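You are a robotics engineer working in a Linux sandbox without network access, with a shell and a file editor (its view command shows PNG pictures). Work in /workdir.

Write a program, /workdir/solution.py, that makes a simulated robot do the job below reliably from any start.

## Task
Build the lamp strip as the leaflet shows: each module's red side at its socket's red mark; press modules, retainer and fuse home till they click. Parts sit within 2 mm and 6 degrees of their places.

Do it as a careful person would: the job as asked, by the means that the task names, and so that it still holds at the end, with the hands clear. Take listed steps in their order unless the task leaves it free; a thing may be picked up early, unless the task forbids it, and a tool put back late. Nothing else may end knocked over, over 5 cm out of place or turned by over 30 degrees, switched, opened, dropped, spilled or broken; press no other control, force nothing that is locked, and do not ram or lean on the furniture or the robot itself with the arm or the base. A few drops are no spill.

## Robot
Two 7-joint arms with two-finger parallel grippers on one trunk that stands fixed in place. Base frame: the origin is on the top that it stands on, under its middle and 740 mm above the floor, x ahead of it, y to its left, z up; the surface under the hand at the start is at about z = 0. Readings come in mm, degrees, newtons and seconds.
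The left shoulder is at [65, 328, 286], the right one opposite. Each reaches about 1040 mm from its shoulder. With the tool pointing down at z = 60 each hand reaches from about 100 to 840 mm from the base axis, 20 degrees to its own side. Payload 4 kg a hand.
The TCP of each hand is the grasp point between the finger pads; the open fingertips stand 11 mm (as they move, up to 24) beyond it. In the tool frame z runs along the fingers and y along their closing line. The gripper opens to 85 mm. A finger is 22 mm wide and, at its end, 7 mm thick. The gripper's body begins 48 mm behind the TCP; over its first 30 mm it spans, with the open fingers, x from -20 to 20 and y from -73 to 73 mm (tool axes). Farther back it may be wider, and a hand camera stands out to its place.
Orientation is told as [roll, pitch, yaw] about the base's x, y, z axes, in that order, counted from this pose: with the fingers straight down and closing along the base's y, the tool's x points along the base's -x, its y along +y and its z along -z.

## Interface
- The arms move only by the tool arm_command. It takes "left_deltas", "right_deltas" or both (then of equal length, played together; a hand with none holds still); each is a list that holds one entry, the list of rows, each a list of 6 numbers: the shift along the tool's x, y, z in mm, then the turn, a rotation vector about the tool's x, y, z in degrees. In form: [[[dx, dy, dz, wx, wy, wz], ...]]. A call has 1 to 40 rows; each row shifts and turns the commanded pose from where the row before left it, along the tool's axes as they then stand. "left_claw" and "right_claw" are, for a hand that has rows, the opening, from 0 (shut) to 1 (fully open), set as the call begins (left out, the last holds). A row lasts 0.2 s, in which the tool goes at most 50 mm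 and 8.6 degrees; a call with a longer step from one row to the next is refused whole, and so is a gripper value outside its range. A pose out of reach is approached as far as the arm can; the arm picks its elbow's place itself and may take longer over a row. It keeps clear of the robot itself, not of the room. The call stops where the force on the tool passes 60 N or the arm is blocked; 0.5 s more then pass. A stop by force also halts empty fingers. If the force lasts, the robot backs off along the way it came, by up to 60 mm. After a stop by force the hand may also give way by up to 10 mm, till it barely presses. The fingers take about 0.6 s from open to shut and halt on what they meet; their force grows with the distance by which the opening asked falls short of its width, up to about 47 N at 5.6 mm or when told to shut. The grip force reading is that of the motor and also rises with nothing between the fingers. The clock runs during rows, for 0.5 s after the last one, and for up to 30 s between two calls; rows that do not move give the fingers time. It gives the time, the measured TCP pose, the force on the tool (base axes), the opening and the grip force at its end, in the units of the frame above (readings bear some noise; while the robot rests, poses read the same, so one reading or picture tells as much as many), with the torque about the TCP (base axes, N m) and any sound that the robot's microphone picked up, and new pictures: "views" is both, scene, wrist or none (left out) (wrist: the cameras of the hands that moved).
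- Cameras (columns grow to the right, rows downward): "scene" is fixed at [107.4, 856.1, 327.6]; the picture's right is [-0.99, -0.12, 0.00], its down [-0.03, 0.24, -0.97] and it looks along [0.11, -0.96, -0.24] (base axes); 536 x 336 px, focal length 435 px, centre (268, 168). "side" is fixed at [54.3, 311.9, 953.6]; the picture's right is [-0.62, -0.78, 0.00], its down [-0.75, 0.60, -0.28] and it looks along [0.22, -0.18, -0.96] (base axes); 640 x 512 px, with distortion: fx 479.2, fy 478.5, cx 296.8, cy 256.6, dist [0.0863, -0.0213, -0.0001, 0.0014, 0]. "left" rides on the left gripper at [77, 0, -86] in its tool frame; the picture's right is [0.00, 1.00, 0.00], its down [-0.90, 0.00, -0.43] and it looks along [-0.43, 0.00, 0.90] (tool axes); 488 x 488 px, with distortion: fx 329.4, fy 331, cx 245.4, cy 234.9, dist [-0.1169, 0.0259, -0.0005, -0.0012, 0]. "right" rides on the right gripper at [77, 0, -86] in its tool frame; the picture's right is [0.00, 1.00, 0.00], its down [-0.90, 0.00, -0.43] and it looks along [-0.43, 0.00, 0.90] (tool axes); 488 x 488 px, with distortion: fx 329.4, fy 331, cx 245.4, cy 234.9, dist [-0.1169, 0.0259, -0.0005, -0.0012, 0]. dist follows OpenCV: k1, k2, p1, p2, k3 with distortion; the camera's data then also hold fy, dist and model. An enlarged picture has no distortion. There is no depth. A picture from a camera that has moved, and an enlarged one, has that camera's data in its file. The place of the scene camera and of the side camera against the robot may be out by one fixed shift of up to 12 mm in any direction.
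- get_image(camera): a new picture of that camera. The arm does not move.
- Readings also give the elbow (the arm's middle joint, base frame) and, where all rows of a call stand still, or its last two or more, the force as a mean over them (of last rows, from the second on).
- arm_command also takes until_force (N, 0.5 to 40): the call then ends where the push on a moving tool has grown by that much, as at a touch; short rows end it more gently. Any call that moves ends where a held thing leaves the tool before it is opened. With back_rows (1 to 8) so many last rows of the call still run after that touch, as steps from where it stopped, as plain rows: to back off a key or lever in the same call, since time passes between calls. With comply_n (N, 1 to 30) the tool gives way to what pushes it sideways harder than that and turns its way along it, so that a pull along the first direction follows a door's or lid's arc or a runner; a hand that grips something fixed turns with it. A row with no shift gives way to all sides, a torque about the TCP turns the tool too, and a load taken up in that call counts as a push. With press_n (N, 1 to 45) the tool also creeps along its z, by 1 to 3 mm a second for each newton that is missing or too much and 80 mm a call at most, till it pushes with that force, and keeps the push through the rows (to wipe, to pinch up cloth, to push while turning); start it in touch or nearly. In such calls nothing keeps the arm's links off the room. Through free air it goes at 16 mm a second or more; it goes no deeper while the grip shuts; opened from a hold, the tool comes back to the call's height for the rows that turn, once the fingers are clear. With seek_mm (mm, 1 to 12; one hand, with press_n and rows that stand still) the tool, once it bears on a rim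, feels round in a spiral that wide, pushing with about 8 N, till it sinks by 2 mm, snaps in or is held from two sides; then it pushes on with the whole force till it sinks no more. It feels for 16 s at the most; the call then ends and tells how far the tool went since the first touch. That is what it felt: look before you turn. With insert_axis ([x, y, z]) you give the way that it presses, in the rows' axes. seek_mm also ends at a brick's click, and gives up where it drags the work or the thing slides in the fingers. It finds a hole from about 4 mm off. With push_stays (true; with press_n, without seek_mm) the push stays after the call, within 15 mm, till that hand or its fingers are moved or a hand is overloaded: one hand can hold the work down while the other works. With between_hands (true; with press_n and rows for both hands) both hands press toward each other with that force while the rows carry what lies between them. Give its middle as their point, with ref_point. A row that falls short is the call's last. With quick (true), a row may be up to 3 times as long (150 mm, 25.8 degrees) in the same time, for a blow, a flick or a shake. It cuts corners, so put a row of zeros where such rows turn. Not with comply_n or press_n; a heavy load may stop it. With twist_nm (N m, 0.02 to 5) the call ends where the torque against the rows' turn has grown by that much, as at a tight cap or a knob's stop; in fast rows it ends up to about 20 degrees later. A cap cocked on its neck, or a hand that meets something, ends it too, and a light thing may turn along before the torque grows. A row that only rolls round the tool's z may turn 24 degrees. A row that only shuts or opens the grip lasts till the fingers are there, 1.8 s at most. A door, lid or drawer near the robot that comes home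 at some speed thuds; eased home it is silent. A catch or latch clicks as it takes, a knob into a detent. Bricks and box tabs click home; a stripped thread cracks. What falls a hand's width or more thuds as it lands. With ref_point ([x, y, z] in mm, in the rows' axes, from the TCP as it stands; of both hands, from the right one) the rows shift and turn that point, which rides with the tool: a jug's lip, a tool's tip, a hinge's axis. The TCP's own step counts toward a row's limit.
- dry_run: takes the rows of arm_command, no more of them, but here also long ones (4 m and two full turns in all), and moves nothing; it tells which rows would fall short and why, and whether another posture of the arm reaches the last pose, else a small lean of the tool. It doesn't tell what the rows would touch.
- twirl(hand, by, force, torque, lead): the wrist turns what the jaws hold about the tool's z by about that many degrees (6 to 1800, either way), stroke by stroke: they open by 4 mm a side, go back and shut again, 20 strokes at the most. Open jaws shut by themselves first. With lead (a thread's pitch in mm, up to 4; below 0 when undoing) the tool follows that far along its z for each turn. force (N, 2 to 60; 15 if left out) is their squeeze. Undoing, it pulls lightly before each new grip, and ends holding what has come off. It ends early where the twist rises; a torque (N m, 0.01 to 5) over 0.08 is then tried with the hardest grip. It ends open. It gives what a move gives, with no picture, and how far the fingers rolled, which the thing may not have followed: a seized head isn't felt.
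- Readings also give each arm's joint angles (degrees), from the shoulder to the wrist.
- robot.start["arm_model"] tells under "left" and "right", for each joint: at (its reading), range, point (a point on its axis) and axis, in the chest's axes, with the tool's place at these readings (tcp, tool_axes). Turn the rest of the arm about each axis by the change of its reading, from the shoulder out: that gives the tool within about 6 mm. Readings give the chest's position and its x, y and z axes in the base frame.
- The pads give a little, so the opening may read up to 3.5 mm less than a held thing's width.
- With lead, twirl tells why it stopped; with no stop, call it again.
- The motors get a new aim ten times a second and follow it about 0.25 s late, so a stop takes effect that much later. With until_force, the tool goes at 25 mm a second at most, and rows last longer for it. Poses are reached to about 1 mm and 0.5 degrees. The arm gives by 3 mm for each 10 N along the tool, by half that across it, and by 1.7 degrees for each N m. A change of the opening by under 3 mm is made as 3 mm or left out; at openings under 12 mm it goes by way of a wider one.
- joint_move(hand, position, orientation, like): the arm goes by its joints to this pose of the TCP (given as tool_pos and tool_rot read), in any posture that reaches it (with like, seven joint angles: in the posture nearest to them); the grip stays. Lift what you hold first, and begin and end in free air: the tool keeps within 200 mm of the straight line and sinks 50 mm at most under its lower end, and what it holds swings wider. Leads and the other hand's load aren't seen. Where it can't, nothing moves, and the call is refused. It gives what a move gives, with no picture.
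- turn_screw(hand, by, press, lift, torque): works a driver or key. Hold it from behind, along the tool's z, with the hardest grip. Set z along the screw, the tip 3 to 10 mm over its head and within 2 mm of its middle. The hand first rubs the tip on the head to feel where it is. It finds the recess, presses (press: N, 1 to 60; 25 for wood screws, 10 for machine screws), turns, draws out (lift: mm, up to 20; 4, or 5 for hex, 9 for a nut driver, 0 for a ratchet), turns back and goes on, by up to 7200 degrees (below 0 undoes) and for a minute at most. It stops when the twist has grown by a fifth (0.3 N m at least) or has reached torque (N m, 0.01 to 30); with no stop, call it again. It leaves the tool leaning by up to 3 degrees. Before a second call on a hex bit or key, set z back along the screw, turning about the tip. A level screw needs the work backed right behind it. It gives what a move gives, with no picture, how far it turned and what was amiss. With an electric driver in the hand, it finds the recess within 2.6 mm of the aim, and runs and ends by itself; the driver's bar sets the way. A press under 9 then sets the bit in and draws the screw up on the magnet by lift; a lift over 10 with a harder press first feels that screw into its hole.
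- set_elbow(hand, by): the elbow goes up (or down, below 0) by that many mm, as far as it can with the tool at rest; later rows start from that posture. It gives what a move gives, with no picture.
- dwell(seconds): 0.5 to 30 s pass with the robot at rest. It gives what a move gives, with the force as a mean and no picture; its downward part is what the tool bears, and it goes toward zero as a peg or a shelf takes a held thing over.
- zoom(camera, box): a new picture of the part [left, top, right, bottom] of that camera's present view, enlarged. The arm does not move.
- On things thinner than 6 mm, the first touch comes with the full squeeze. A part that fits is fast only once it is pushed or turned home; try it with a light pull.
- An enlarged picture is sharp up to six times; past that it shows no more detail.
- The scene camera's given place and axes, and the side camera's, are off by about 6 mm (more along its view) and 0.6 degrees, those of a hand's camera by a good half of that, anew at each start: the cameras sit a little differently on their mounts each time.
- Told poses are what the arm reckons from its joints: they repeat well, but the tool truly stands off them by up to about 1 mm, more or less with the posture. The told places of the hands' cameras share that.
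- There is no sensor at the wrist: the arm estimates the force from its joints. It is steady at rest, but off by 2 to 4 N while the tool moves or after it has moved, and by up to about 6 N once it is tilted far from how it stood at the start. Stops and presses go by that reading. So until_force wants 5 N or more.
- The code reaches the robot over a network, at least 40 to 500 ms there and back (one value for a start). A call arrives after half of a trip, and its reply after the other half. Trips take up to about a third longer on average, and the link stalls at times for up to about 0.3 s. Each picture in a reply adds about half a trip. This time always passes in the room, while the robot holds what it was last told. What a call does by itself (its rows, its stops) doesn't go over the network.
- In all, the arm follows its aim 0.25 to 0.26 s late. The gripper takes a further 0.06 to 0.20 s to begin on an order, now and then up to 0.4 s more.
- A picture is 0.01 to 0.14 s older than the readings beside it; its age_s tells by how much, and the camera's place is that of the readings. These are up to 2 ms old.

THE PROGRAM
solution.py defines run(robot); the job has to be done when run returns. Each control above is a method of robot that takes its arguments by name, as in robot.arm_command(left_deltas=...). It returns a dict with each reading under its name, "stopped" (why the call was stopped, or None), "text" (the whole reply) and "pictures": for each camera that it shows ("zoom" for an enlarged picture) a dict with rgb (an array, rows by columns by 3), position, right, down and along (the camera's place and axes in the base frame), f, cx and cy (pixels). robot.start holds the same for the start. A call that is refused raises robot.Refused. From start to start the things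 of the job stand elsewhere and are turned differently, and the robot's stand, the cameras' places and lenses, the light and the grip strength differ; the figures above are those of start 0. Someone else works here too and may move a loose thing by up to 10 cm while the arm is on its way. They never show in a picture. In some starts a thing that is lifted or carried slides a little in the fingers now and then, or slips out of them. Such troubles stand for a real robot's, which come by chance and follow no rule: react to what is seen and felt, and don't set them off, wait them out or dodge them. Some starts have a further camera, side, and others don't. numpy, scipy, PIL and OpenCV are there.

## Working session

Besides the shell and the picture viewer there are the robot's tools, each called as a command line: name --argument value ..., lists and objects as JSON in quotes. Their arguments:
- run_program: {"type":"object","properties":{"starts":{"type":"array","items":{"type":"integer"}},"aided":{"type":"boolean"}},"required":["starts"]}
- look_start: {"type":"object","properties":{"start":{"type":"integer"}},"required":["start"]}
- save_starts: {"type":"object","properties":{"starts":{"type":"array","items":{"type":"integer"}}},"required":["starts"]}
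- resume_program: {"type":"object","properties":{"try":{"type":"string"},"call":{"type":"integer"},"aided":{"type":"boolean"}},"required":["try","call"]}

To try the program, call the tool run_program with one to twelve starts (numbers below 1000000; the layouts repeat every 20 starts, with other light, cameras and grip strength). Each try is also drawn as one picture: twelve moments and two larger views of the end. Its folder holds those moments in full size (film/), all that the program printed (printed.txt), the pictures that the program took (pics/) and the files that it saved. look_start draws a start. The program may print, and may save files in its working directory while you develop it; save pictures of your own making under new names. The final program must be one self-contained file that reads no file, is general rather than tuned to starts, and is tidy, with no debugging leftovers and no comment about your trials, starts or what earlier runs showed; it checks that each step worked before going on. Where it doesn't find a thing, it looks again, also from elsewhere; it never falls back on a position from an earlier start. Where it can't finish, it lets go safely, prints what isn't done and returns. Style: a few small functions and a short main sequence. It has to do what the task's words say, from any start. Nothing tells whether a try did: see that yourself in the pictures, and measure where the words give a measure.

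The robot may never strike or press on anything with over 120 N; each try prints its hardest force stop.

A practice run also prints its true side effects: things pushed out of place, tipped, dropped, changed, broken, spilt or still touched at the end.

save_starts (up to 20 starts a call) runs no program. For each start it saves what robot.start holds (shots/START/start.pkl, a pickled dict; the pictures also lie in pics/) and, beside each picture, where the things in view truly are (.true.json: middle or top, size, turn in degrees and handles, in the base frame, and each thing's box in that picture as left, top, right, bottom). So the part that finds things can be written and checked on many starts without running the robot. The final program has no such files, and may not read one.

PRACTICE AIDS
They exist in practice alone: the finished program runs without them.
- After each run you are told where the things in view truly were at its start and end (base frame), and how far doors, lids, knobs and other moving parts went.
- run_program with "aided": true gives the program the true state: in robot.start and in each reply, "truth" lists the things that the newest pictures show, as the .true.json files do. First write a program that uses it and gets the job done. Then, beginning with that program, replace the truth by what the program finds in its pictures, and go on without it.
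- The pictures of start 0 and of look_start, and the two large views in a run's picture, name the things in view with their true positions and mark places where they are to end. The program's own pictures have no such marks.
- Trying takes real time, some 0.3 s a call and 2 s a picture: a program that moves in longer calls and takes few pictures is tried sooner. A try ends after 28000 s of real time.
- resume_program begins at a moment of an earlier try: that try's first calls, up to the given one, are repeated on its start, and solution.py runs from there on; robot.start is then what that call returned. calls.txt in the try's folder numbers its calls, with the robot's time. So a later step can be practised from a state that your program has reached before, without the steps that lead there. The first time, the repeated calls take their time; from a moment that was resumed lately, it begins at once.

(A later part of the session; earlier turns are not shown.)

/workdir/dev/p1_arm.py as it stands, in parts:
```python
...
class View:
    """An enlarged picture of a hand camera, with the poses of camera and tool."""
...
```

run_program --starts '[1,2,5,6,8,10,12,14,15,17,18,19]' --aided true

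```text
start 1: the program ran to its end; ended at 92 s after 62 calls; force stops 0; side effects: none; picture: runs/008_start1/film.png
truly, at the start (base frame, mm): finned heat sink middle [295.0, 140.0, 40.0], turned -90.0 degrees; frosted lens middle [174.0, 34.0, 13.0], turned 3.0 degrees; frosted lens middle [348.0, -132.0, 19.0], turned -90.0 degrees; frosted lens middle [296.0, -45.0, 19.0], turned 41.0 degrees; white lamp module middle [230.0, 253.0, 16.0], turned -179.0 degrees; white lamp module middle [357.0, 385.0, 16.0], turned -93.0 degrees; white lamp module middle [443.0, 343.0, 16.0], turned 67.0 degrees; black lens retainer middle [415.0, 140.0, 22.0], turned -90.0 degrees; yellow blade fuse middle [486.0, -81.0, 11.0], turned 63.0 degrees; lamp strip leaflet middle [631.0, 94.0, 133.0], turned -90.0 degrees; beige work t-shirt middle [375.0, 736.0, 41.0], its own corners (two of the hem, then the upper outer ends) [[239.0, 780.0, 2.0], [375.0, 755.0, 1.0], [289.0, 659.0, 3.0], [305.0, 815.0, 1.0]], the middle of its top edge [515.0, 727.0, 9.0], 13% lying open; lamp strip kit board middle [355.0, 140.0, 10.0], turned -90.0 degrees
truly, at the end (base frame, mm): finned heat sink middle [295.0, 140.0, 40.0], turned -90.0 degrees; frosted lens middle [174.0, 34.0, 13.0], turned 3.0 degrees; frosted lens middle [348.0, -132.0, 19.0], turned -90.0 degrees; frosted lens middle [296.0, -45.0, 19.0], turned 41.0 degrees; white lamp module middle [230.0, 253.0, 16.0], turned -179.0 degrees; white lamp module middle [357.0, 385.0, 16.0], turned -93.0 degrees; white lamp module middle [443.0, 343.0, 16.0], turned 67.0 degrees; black lens retainer middle [415.0, 140.0, 22.0], turned -90.0 degrees; yellow blade fuse middle [486.0, -81.0, 11.0],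 turned 63.0 degrees; beige work t-shirt middle [375.0, 736.0, 41.0], its own corners (two of the hem, then the upper outer ends) [[239.0, 780.0, 2.0], [375.0, 755.0, 1.0], [289.0, 659.0, 3.0], [305.0, 815.0, 1.0]], the middle of its top edge [515.0, 727.0, 9.0], 13% lying open

start 2: the program ran to its end; ended at 120 s after 62 calls; force stops 0; side effects: none; picture: runs/008_start2/film.png
truly, at the start (base frame, mm): finned heat sink middle [245.0, 90.0, 40.0], turned -90.0 degrees; frosted lens middle [54.0, -94.0, 13.0], turned -40.0 degrees; frosted lens middle [303.0, -190.0, 19.0], turned 178.0 degrees; frosted lens middle [309.0, 172.0, 19.0], turned -167.0 degrees; white lamp module middle [174.0, 193.0, 16.0], turned 85.0 degrees; white lamp module middle [210.0, 323.0, 16.0], turned -124.0 degrees; white lamp module middle [355.0, 307.0, 16.0], turned -58.0 degrees; black lens retainer middle [365.0, 90.0, 22.0], turned -90.0 degrees; yellow blade fuse middle [399.0, -100.0, 11.0], turned -86.0 degrees; lamp strip leaflet middle [589.0, 103.0, 133.0], turned -90.0 degrees; lamp strip kit board middle [305.0, 90.0, 10.0], turned -90.0 degrees
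truly, at the end (base frame, mm): finned heat sink middle [245.0, 90.0, 40.0], turned -90.0 degrees; frosted lens middle [54.0, -94.0, 13.0], turned -40.0 degrees; frosted lens middle [303.0, -190.0, 19.0], turned 178.0 degrees; frosted lens middle [309.0, 172.0, 19.0], turned -167.0 degrees; white lamp module middle [174.0, 193.0, 16.0], turned 85.0 degrees; white lamp module middle [210.0, 323.0, 16.0], turned -124.0 degrees; white lamp module middle [355.0, 307.0, 16.0], turned -58.0 degrees; black lens retainer middle [365.0, 90.0, 22.0], turned -90.0 degrees; yellow blade fuse middle [399.0, -100.0, 11.0], turned -86.0 degrees; beige work t-shirt middle [325.0, 686.0, 41.0], its own corners (two of the hem, then the upper outer ends) [[189.0, 730.0, 2.0], [325.0, 705.0, 1.0], [239.0, 609.0, 3.0], [255.0, 765.0, 1.0]], the middle of its top edge [464.0, 677.0, 9.0], 13% lying open

start 5: the program ran to its end; ended at 102 s after 62 calls; force stops 0; side effects: none; picture: runs/008_start5/film.png
truly, at the start (base frame, mm): finned heat sink middle [315.0, 41.0, 40.0], turned 81.0 degrees; frosted lens middle [194.0, -35.0, 13.0], turned 129.0 degrees; frosted lens middle [328.0, -203.0, 19.0], turned 29.0 degrees; frosted lens middle [477.0, -16.0, 19.0], turned 93.0 degrees; white lamp module middle [196.0, 184.0, 14.0], turned 81.0 degrees; white lamp module middle [291.0, 326.0, 16.0], turned -167.0 degrees; white lamp module middle [343.0, 214.0, 16.0], turned -141.0 degrees; black lens retainer middle [415.0, 40.0, 22.0], turned -90.0 degrees; yellow blade fuse middle [479.0, -125.0, 11.0], turned 140.0 degrees; lamp strip kit board middle [355.0, 40.0, 10.0], turned -90.0 degrees; lamp strip leaflet middle [631.0, 109.0, 133.0],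 turned -92.0 degrees
truly, at the end (base frame, mm): finned heat sink middle [315.0, 41.0, 40.0], turned 81.0 degrees; frosted lens middle [194.0, -35.0, 13.0], turned 129.0 degrees; frosted lens middle [328.0, -203.0, 19.0], turned 29.0 degrees; frosted lens middle [477.0, -16.0, 19.0], turned 93.0 degrees; white lamp module middle [196.0, 184.0, 14.0], turned 81.0 degrees; white lamp module middle [291.0, 326.0, 16.0], turned -167.0 degrees; white lamp module middle [343.0, 214.0, 16.0], turned -141.0 degrees; black lens retainer middle [415.0, 40.0, 22.0], turned -90.0 degrees; yellow blade fuse middle [479.0, -125.0, 11.0], turned 140.0 degrees; beige work t-shirt middle [375.0, 636.0, 41.0], its own corners (two of the hem, then the upper outer ends) [[239.0, 680.0, 2.0], [375.0, 655.0, 1.0], [289.0, 559.0, 3.0], [305.0, 715.0, 1.0]], the middle of its top edge [515.0, 627.0, 9.0], 13% lying open

start 6: the program ran to its end; ended at 100 s after 58 calls; force stops 0; side effects: none; picture: runs/008_start6/film.png
truly, at the start (base frame, mm): finned heat sink middle [300.0, 95.0, 40.0], turned -90.0 degrees; frosted lens middle [161.0, 157.0, 13.0], turned -49.0 degrees; frosted lens middle [306.0, -208.0, 19.0], turned 142.0 degrees; frosted lens middle [466.0, -126.0, 19.0], turned -176.0 degrees; white lamp module middle [206.0, 233.0, 16.0], turned 150.0 degrees; white lamp module middle [263.0, 349.0, 16.0], turned 115.0 degrees; white lamp module middle [370.0, 174.0, 16.0], turned -98.0 degrees; black lens retainer middle [420.0, 96.0, 22.0], turned -90.0 degrees; yellow blade fuse middle [364.0, 65.0, 11.0], turned 27.0 degrees; lamp strip leaflet middle [627.0, 92.0, 133.0], turned -89.0 degrees; lamp strip kit board middle [360.0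, 96.0, 10.0], turned -90.0 degrees; beige work t-shirt middle [375.0, 686.0, 41.0], its own corners (two of the hem, then the upper outer ends) [[239.0, 730.0, 2.0], [375.0, 705.0, 1.0], [289.0, 609.0, 3.0], [305.0, 765.0, 1.0]], the middle of its top edge [515.0, 677.0, 9.0], 13% lying open
truly, at the end (base frame, mm): finned heat sink middle [300.0, 95.0, 40.0], turned -90.0 degrees; frosted lens middle [161.0, 157.0, 13.0], turned -49.0 degrees; frosted lens middle [306.0, -208.0, 19.0], turned 142.0 degrees; frosted lens middle [466.0, -126.0, 19.0], turned -176.0 degrees; white lamp module middle [206.0, 233.0, 16.0], turned 150.0 degrees; white lamp module middle [263.0, 349.0, 16.0], turned 115.0 degrees; white lamp module middle [370.0, 174.0, 16.0], turned -98.0 degrees; black lens retainer middle [420.0, 96.0, 22.0], turned -90.0 degrees; yellow blade fuse middle [364.0, 65.0, 11.0], turned 27.0 degrees; beige work t-shirt middle [375.0, 686.0, 41.0], its own corners (two of the hem, then the upper outer ends) [[239.0, 730.0, 2.0], [375.0, 705.0, 1.0], [289.0, 609.0, 3.0], [305.0, 765.0, 1.0]], the middle of its top edge [515.0, 677.0, 9.0], 13% lying open

start 8: the program ran to its end; ended at 107 s after 62 calls; force stops 0; side effects: none; picture: runs/008_start8/film.png
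truly, at the start (base frame, mm): finned heat sink middle [295.0, 140.0, 40.0], turned -90.0 degrees; frosted lens middle [275.0, -89.0, 19.0], turned 109.0 degrees; frosted lens middle [311.0, -207.0, 19.0], turned 63.0 degrees; frosted lens middle [470.0, 38.0, 19.0], turned 42.0 degrees; white lamp module middle [197.0, 338.0, 14.0], turned -83.0 degrees; white lamp module middle [362.0, 422.0, 16.0], turned -124.0 degrees; white lamp module middle [410.0, 296.0, 16.0], turned -38.0 degrees; black lens retainer middle [415.0, 140.0, 22.0], turned -90.0 degrees; yellow blade fuse middle [464.0, -70.0, 11.0], turned 62.0 degrees; lamp strip kit board middle [355.0, 140.0, 10.0], turned -90.0 degrees; lamp strip leaflet middle [628.0, 119.0, 133.0], turned -88.0 degrees
truly, at the end (base frame, mm): finned heat sink middle [295.0, 140.0, 40.0], turned -90.0 degrees; frosted lens middle [275.0, -89.0, 19.0], turned 109.0 degrees; frosted lens middle [311.0, -207.0, 19.0], turned 63.0 degrees; frosted lens middle [470.0, 38.0, 19.0], turned 42.0 degrees; white lamp module middle [197.0, 338.0, 14.0], turned -83.0 degrees; white lamp module middle [362.0, 422.0, 16.0], turned -124.0 degrees; white lamp module middle [410.0, 296.0, 16.0], turned -38.0 degrees; black lens retainer middle [415.0, 140.0, 22.0], turned -90.0 degrees; yellow blade fuse middle [464.0, -70.0, 11.0], turned 62.0 degrees; beige work t-shirt middle [375.0, 736.0, 41.0], its own corners (two of the hem, then the upper outer ends) [[239.0, 780.0, 2.0], [375.0, 755.0, 1.0], [289.0, 659.0, 3.0], [305.0, 815.0, 1.0]], the middle of its top edge [515.0, 727.0, 9.0], 13% lying open

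start 10: the program ran to its end; ended at 118 s after 62 calls; force stops 0; side effects: none; picture: runs/008_start10/film.png
truly, at the start (base frame, mm): finned heat sink middle [295.0, 40.0, 40.0], turned -90.0 degrees; frosted lens middle [212.0, 7.0, 19.0], turned 55.0 degrees; frosted lens middle [454.0, -240.0, 19.0], turned 171.0 degrees; frosted lens middle [492.0, -82.0, 19.0], turned -21.0 degrees; white lamp module middle [242.0, 218.0, 16.0], turned -108.0 degrees; white lamp module middle [313.0, 273.0, 16.0], turned 10.0 degrees; white lamp module middle [418.0, 197.0, 16.0], turned -139.0 degrees; black lens retainer middle [415.0, 40.0, 22.0], turned -90.0 degrees; yellow blade fuse middle [469.0, 23.0, 11.0], turned 34.0 degrees; lamp strip leaflet middle [629.0, 27.0, 133.0], turned -90.0 degrees; lamp strip kit board middle [355.0, 40.0, 10.0], turned -90.0 degrees
truly, at the end (base frame, mm): finned heat sink middle [295.0, 40.0, 40.0], turned -90.0 degrees; frosted lens middle [212.0, 7.0, 19.0], turned 55.0 degrees; frosted lens middle [454.0, -240.0, 19.0], turned 171.0 degrees; frosted lens middle [492.0, -82.0, 19.0], turned -21.0 degrees; white lamp module middle [242.0, 218.0, 16.0], turned -108.0 degrees; white lamp module middle [313.0, 273.0, 16.0], turned 10.0 degrees; white lamp module middle [418.0, 197.0, 16.0], turned -139.0 degrees; black lens retainer middle [415.0, 40.0, 22.0], turned -90.0 degrees; yellow blade fuse middle [469.0, 23.0, 11.0], turned 34.0 degrees; beige work t-shirt middle [375.0, 636.0, 41.0], its own corners (two of the hem, then the upper outer ends) [[239.0, 680.0, 2.0], [375.0, 655.0, 1.0], [289.0, 559.0, 3.0], [305.0, 715.0, 1.0]], the middle of its top edge [515.0, 627.0, 9.0], 13%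 lying open

start 12: the program ran to its end; ended at 104 s after 58 calls; force stops 0; side effects: none; picture: runs/008_start12/film.png
truly, at the start (base frame, mm): finned heat sink middle [245.0, -10.0, 40.0], turned -90.0 degrees; frosted lens middle [105.0, -125.0, 13.0], turned -26.0 degrees; frosted lens middle [352.0, -308.0, 19.0], turned 44.0 degrees; frosted lens middle [327.0, -159.0, 19.0], turned -157.0 degrees; white lamp module middle [188.0, 177.0, 16.0], turned -113.0 degrees; white lamp module middle [317.0, 284.0, 16.0], turned -49.0 degrees; white lamp module middle [419.0, 120.0, 16.0], turned -51.0 degrees; black lens retainer middle [365.0, -10.0, 22.0], turned -90.0 degrees; yellow blade fuse middle [436.0, -226.0, 11.0], turned -117.0 degrees; lamp strip leaflet middle [578.0, -31.0, 133.0], turned -88.0 degrees; lamp strip kit board middle [305.0, -10.0, 10.0], turned -90.0 degrees
truly, at the end (base frame, mm): finned heat sink middle [245.0, -10.0, 40.0], turned -90.0 degrees; frosted lens middle [105.0, -125.0, 13.0], turned -26.0 degrees; frosted lens middle [352.0, -308.0, 19.0], turned 44.0 degrees; frosted lens middle [327.0, -159.0, 19.0], turned -157.0 degrees; white lamp module middle [188.0, 177.0, 16.0], turned -113.0 degrees; white lamp module middle [317.0, 284.0, 16.0], turned -49.0 degrees; white lamp module middle [419.0, 120.0, 16.0], turned -51.0 degrees; black lens retainer middle [365.0, -10.0, 22.0], turned -90.0 degrees; yellow blade fuse middle [436.0, -226.0, 11.0], turned -117.0 degrees

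start 14: the program ran to its end; ended at 115 s after 62 calls; force stops 0; side effects: none; picture: runs/008_start14/film.png
truly, at the start (base frame, mm): finned heat sink middle [245.0, 140.0, 40.0], turned -90.0 degrees; frosted lens middle [166.0, 4.0, 19.0], turned -84.0 degrees; frosted lens middle [258.0, -206.0, 19.0], turned -100.0 degrees; frosted lens middle [246.0, -44.0, 19.0], turned -78.0 degrees; white lamp module middle [192.0, 333.0, 16.0], turned -11.0 degrees; white lamp module middle [298.0, 423.0, 16.0], turned 10.0 degrees; white lamp module middle [388.0, 361.0, 16.0], turned 69.0 degrees; black lens retainer middle [365.0, 140.0, 22.0], turned -90.0 degrees; yellow blade fuse middle [314.0, 58.0, 11.0], turned 3.0 degrees; lamp strip leaflet middle [571.0, 116.0, 133.0], turned -89.0 degrees; lamp strip kit board middle [305.0, 140.0, 10.0], turned -90.0 degrees; beige work t-shirt middle [325.0, 736.0, 41.0], its own corners (two of the hem, then the upper outer ends) [[189.0, 780.0, 2.0], [325.0, 755.0, 1.0], [239.0, 659.0, 3.0], [255.0, 815.0, 1.0]], the middle of its top edge [464.0, 727.0, 9.0], 13% lying open
truly, at the end (base frame, mm): finned heat sink middle [245.0, 140.0, 40.0], turned -90.0 degrees; frosted lens middle [166.0, 4.0, 19.0], turned -84.0 degrees; frosted lens middle [258.0, -206.0, 19.0], turned -100.0 degrees; frosted lens middle [246.0, -44.0, 19.0], turned -78.0 degrees; white lamp module middle [192.0, 333.0, 16.0], turned -11.0 degrees; white lamp module middle [298.0, 423.0, 16.0], turned 10.0 degrees; white lamp module middle [388.0, 361.0, 16.0], turned 69.0 degrees; black lens retainer middle [365.0, 140.0, 22.0], turned -90.0 degrees; yellow blade fuse middle [314.0, 58.0, 11.0], turned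 3.0 degrees; beige work t-shirt middle [325.0, 736.0, 41.0], its own corners (two of the hem, then the upper outer ends) [[189.0, 780.0, 2.0], [325.0, 755.0, 1.0], [239.0, 659.0, 3.0], [255.0, 815.0, 1.0]], the middle of its top edge [464.0, 727.0, 9.0], 13% lying open

start 15: the program ran to its end; ended at 80 s after 55 calls; force stops 0; side effects: none; picture: runs/008_start15/film.png
truly, at the start (base frame, mm): finned heat sink middle [245.0, 140.0, 40.0], turned -90.0 degrees; frosted lens middle [233.0, -129.0, 19.0], turned 55.0 degrees; frosted lens middle [351.0, -106.0, 19.0], turned 12.0 degrees; frosted lens middle [420.0, -17.0, 19.0], turned 92.0 degrees; white lamp module middle [141.0, 303.0, 14.0], turned 53.0 degrees; white lamp module middle [248.0, 439.0, 16.0], turned -57.0 degrees; white lamp module middle [333.0, 282.0, 16.0], turned -129.0 degrees; black lens retainer middle [365.0, 140.0, 22.0], turned -90.0 degrees; yellow blade fuse middle [297.0, -8.0, 11.0], turned 99.0 degrees; beige work t-shirt middle [325.0, 736.0, 41.0], its own corners (two of the hem, then the upper outer ends) [[189.0, 780.0, 2.0], [325.0, 755.0, 1.0], [239.0, 659.0, 3.0], [255.0, 815.0, 1.0]], the middle of its top edge [464.0, 727.0, 9.0], 13% lying open; lamp strip leaflet middle [585.0, 148.0, 133.0], turned -89.0 degrees; lamp strip kit board middle [305.0, 140.0, 10.0], turned -90.0 degrees
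truly, at the end (base frame, mm): finned heat sink middle [245.0, 140.0, 40.0], turned -90.0 degrees; frosted lens middle [233.0, -129.0, 19.0], turned 55.0 degrees; frosted lens middle [351.0, -106.0, 19.0], turned 12.0 degrees; frosted lens middle [420.0, -17.0, 19.0], turned 92.0 degrees; white lamp module middle [141.0, 303.0, 14.0], turned 53.0 degrees; white lamp module middle [248.0, 439.0, 16.0], turned -57.0 degrees; white lamp module middle [333.0, 282.0, 16.0], turned -129.0 degrees; black lens retainer middle [365.0, 140.0, 22.0], turned -90.0 degrees; yellow blade fuse middle [297.0, -8.0, 11.0], turned 99.0 degrees; beige work t-shirt middle [325.0, 736.0, 41.0], its own corners (two of the hem, then the upper outer ends) [[189.0, 780.0, 2.0], [325.0, 755.0, 1.0], [239.0, 659.0, 3.0], [255.0, 815.0, 1.0]], the middle of its top edge [464.0, 727.0, 9.0], 13% lying open
no right [141. 303.  14.]

start 17: the program ran to its end; ended at 92 s after 58 calls; force stops 0; side effects: none; picture: runs/008_start17/film.png
truly, at the start (base frame, mm): finned heat sink middle [246.0, -67.0, 40.0], turned -91.0 degrees; frosted lens middle [144.0, -116.0, 13.0], turned -28.0 degrees; frosted lens middle [304.0, -301.0, 19.0], turned 162.0 degrees; frosted lens middle [311.0, -231.0, 19.0], turned -32.0 degrees; white lamp module middle [174.0, 48.0, 16.0], turned -72.0 degrees; white lamp module middle [248.0, 202.0, 16.0], turned -5.0 degrees; white lamp module middle [357.0, 73.0, 16.0], turned -22.0 degrees; black lens retainer middle [366.0, -68.0, 22.0], turned -91.0 degrees; yellow blade fuse middle [441.0, -163.0, 11.0], turned -87.0 degrees; lamp strip leaflet middle [582.0, -86.0, 133.0], turned -92.0 degrees; lamp strip kit board middle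 [306.0, -68.0, 10.0], turned -91.0 degrees
truly, at the end (base frame, mm): finned heat sink middle [246.0, -67.0, 40.0], turned -91.0 degrees; frosted lens middle [144.0, -116.0, 13.0], turned -28.0 degrees; frosted lens middle [304.0, -301.0, 19.0], turned 162.0 degrees; frosted lens middle [311.0, -231.0, 19.0], turned -32.0 degrees; white lamp module middle [174.0, 48.0, 16.0], turned -72.0 degrees; white lamp module middle [248.0, 202.0, 16.0], turned -5.0 degrees; white lamp module middle [357.0, 73.0, 16.0], turned -22.0 degrees; black lens retainer middle [366.0, -68.0, 22.0], turned -91.0 degrees; yellow blade fuse middle [441.0, -163.0, 11.0], turned -87.0 degrees; beige work t-shirt middle [325.0, 536.0, 41.0], its own corners (two of the hem, then the upper outer ends) [[189.0, 580.0, 2.0], [325.0, 555.0, 1.0], [239.0, 459.0, 3.0], [255.0, 615.0, 1.0]], the middle of its top edge [464.0, 527.0, 9.0], 13% lying open

start 18: the program ran to its end; ended at 105 s after 58 calls; force stops 0; side effects: none; picture: runs/008_start18/film.png
truly, at the start (base frame, mm): finned heat sink middle [245.0, -10.0, 40.0], turned -90.0 degrees; frosted lens middle [172.0, -177.0, 19.0], turned -73.0 degrees; frosted lens middle [394.0, -254.0, 19.0], turned -88.0 degrees; frosted lens middle [313.0, -87.0, 19.0], turned 104.0 degrees; white lamp module middle [223.0, 239.0, 16.0], turned -166.0 degrees; white lamp module middle [289.0, 267.0, 16.0], turned -38.0 degrees; white lamp module middle [312.0, 116.0, 16.0], turned -105.0 degrees; black lens retainer middle [365.0, -10.0, 22.0], turned -90.0 degrees; yellow blade fuse middle [258.0, -197.0, 11.0], turned -15.0 degrees; lamp strip leaflet middle [582.0, -25.0, 133.0], turned -91.0 degrees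; lamp strip kit board middle [305.0, -10.0, 10.0], turned -90.0 degrees
truly, at the end (base frame, mm): finned heat sink middle [245.0, -10.0, 40.0], turned -90.0 degrees; frosted lens middle [172.0, -177.0, 19.0], turned -73.0 degrees; frosted lens middle [394.0, -254.0, 19.0], turned -88.0 degrees; frosted lens middle [313.0, -87.0, 19.0], turned 104.0 degrees; white lamp module middle [223.0, 239.0, 16.0], turned -166.0 degrees; white lamp module middle [289.0, 267.0, 16.0], turned -38.0 degrees; white lamp module middle [312.0, 116.0, 16.0], turned -105.0 degrees; black lens retainer middle [365.0, -10.0, 22.0], turned -90.0 degrees; yellow blade fuse middle [258.0, -197.0, 11.0], turned -15.0 degrees; beige work t-shirt middle [325.0, 586.0, 41.0], its own corners (two of the hem, then the upper outer ends) [[189.0, 630.0, 2.0], [325.0, 605.0, 1.0], [239.0, 509.0, 3.0], [255.0, 665.0, 1.0]], the middle of its top edge [465.0, 577.0, 9.0], 13% lying open

start 19: the program ran to its end; ended at 90 s after 58 calls; force stops 0; side effects: none; picture: runs/008_start19/film.png
truly, at the start (base frame, mm): finned heat sink middle [245.0, 140.0, 40.0], turned -90.0 degrees; frosted lens middle [102.0, 132.0, 13.0], turned -51.0 degrees; frosted lens middle [443.0, -103.0, 19.0], turned 10.0 degrees; frosted lens middle [438.0, 11.0, 19.0], turned 113.0 degrees; white lamp module middle [215.0, 330.0, 16.0], turned -90.0 degrees; white lamp module middle [263.0, 377.0, 16.0], turned 13.0 degrees; white lamp module middle [438.0, 285.0, 16.0], turned 170.0 degrees; black lens retainer middle [365.0, 140.0, 22.0], turned -90.0 degrees; yellow blade fuse middle [303.0, 195.0, 11.0], turned -8.0 degrees; lamp strip leaflet middle [575.0, 140.0, 133.0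], turned -90.0 degrees; lamp strip kit board middle [305.0, 140.0, 10.0], turned -90.0 degrees; beige work t-shirt middle [325.0, 736.0, 41.0], its own corners (two of the hem, then the upper outer ends) [[189.0, 780.0, 2.0], [325.0, 755.0, 1.0], [239.0, 659.0, 3.0], [255.0, 815.0, 1.0]], the middle of its top edge [465.0, 727.0, 9.0], 13% lying open
truly, at the end (base frame, mm): finned heat sink middle [245.0, 140.0, 40.0], turned -90.0 degrees; frosted lens middle [102.0, 132.0, 13.0], turned -51.0 degrees; frosted lens middle [443.0, -103.0, 19.0], turned 10.0 degrees; frosted lens middle [438.0, 11.0, 19.0], turned 113.0 degrees; white lamp module middle [215.0, 330.0, 16.0], turned -90.0 degrees; white lamp module middle [263.0, 377.0, 16.0], turned 13.0 degrees; white lamp module middle [438.0, 285.0, 16.0], turned 170.0 degrees; black lens retainer middle [365.0, 140.0, 22.0], turned -90.0 degrees; yellow blade fuse middle [303.0, 195.0, 11.0], turned -8.0 degrees; beige work t-shirt middle [325.0, 736.0, 41.0], its own corners (two of the hem, then the upper outer ends) [[189.0, 780.0, 2.0], [325.0, 755.0, 1.0], [239.0, 659.0, 3.0], [255.0, 815.0, 1.0]], the middle of its top edge [465.0, 727.0, 9.0], 13% lying open
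```

```bash
cd /workdir
cat > dev/data.py <<'E'
import pickle, glob, numpy as np, cv2
def load(ns,pat='runs/008_start*/survey.pkl'):
    D={}
    for f in sorted(glob.glob(pat),key=lambda f:int(f.split('start')[1].split('/')[0])):
        out,truth=pickle.load(open(f,'rb')); vs=[]
        for d in out:
            v=ns['View'].__new__(ns['View']); v.__dict__.update(d); v.rgb=v.rgb.astype(np.float32); vs.append(v)
        D[int(f.split('start')[1].split('/')[0])]=(vs,truth)
    return D
def mont(ims,cols,out,sc=1):
    ims=[cv2.resize(np.clip(np.nan_to_num(i),0,255).astype(np.uint8),None,fx=sc,fy=sc,interpolation=cv2.INTER_AREA) for i in ims]
    ims=[i if i.ndim==3 else np.dstack([i]*3) for i in ims]
    H=max(i.shape[0] for i in ims);W=max(i.shape[1] for i in ims)
    ims=[np.pad(i,((0,H-i.shape[0]),(0,W-i.shape[1]),(0,0))) for i in ims]
    while len(ims)%cols: ims.append(ims[0]*0)
    cv2.imwrite(out,np.vstack([np.hstack(ims[i:i+cols]) for i in range(0,len(ims),cols)])[...,::-1])
E
cat > /tmp/a.py <<'E'
import sys; sys.path.insert(0,'dev')
from data import *
import p1_arm as P
D=load(vars(P))
mont([v.rgb for s in D for v in D[s][0] if v.tag=='wide'],6,'/tmp/a.png',.62)
mont([v.rgb for s in D for v in D[s][0] if v.tag=='overz' and 'frosted' in v.thing['name']],9,'/tmp/b.png',.36)
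E
python3 /tmp/a.py
```

```text
(no output)
```

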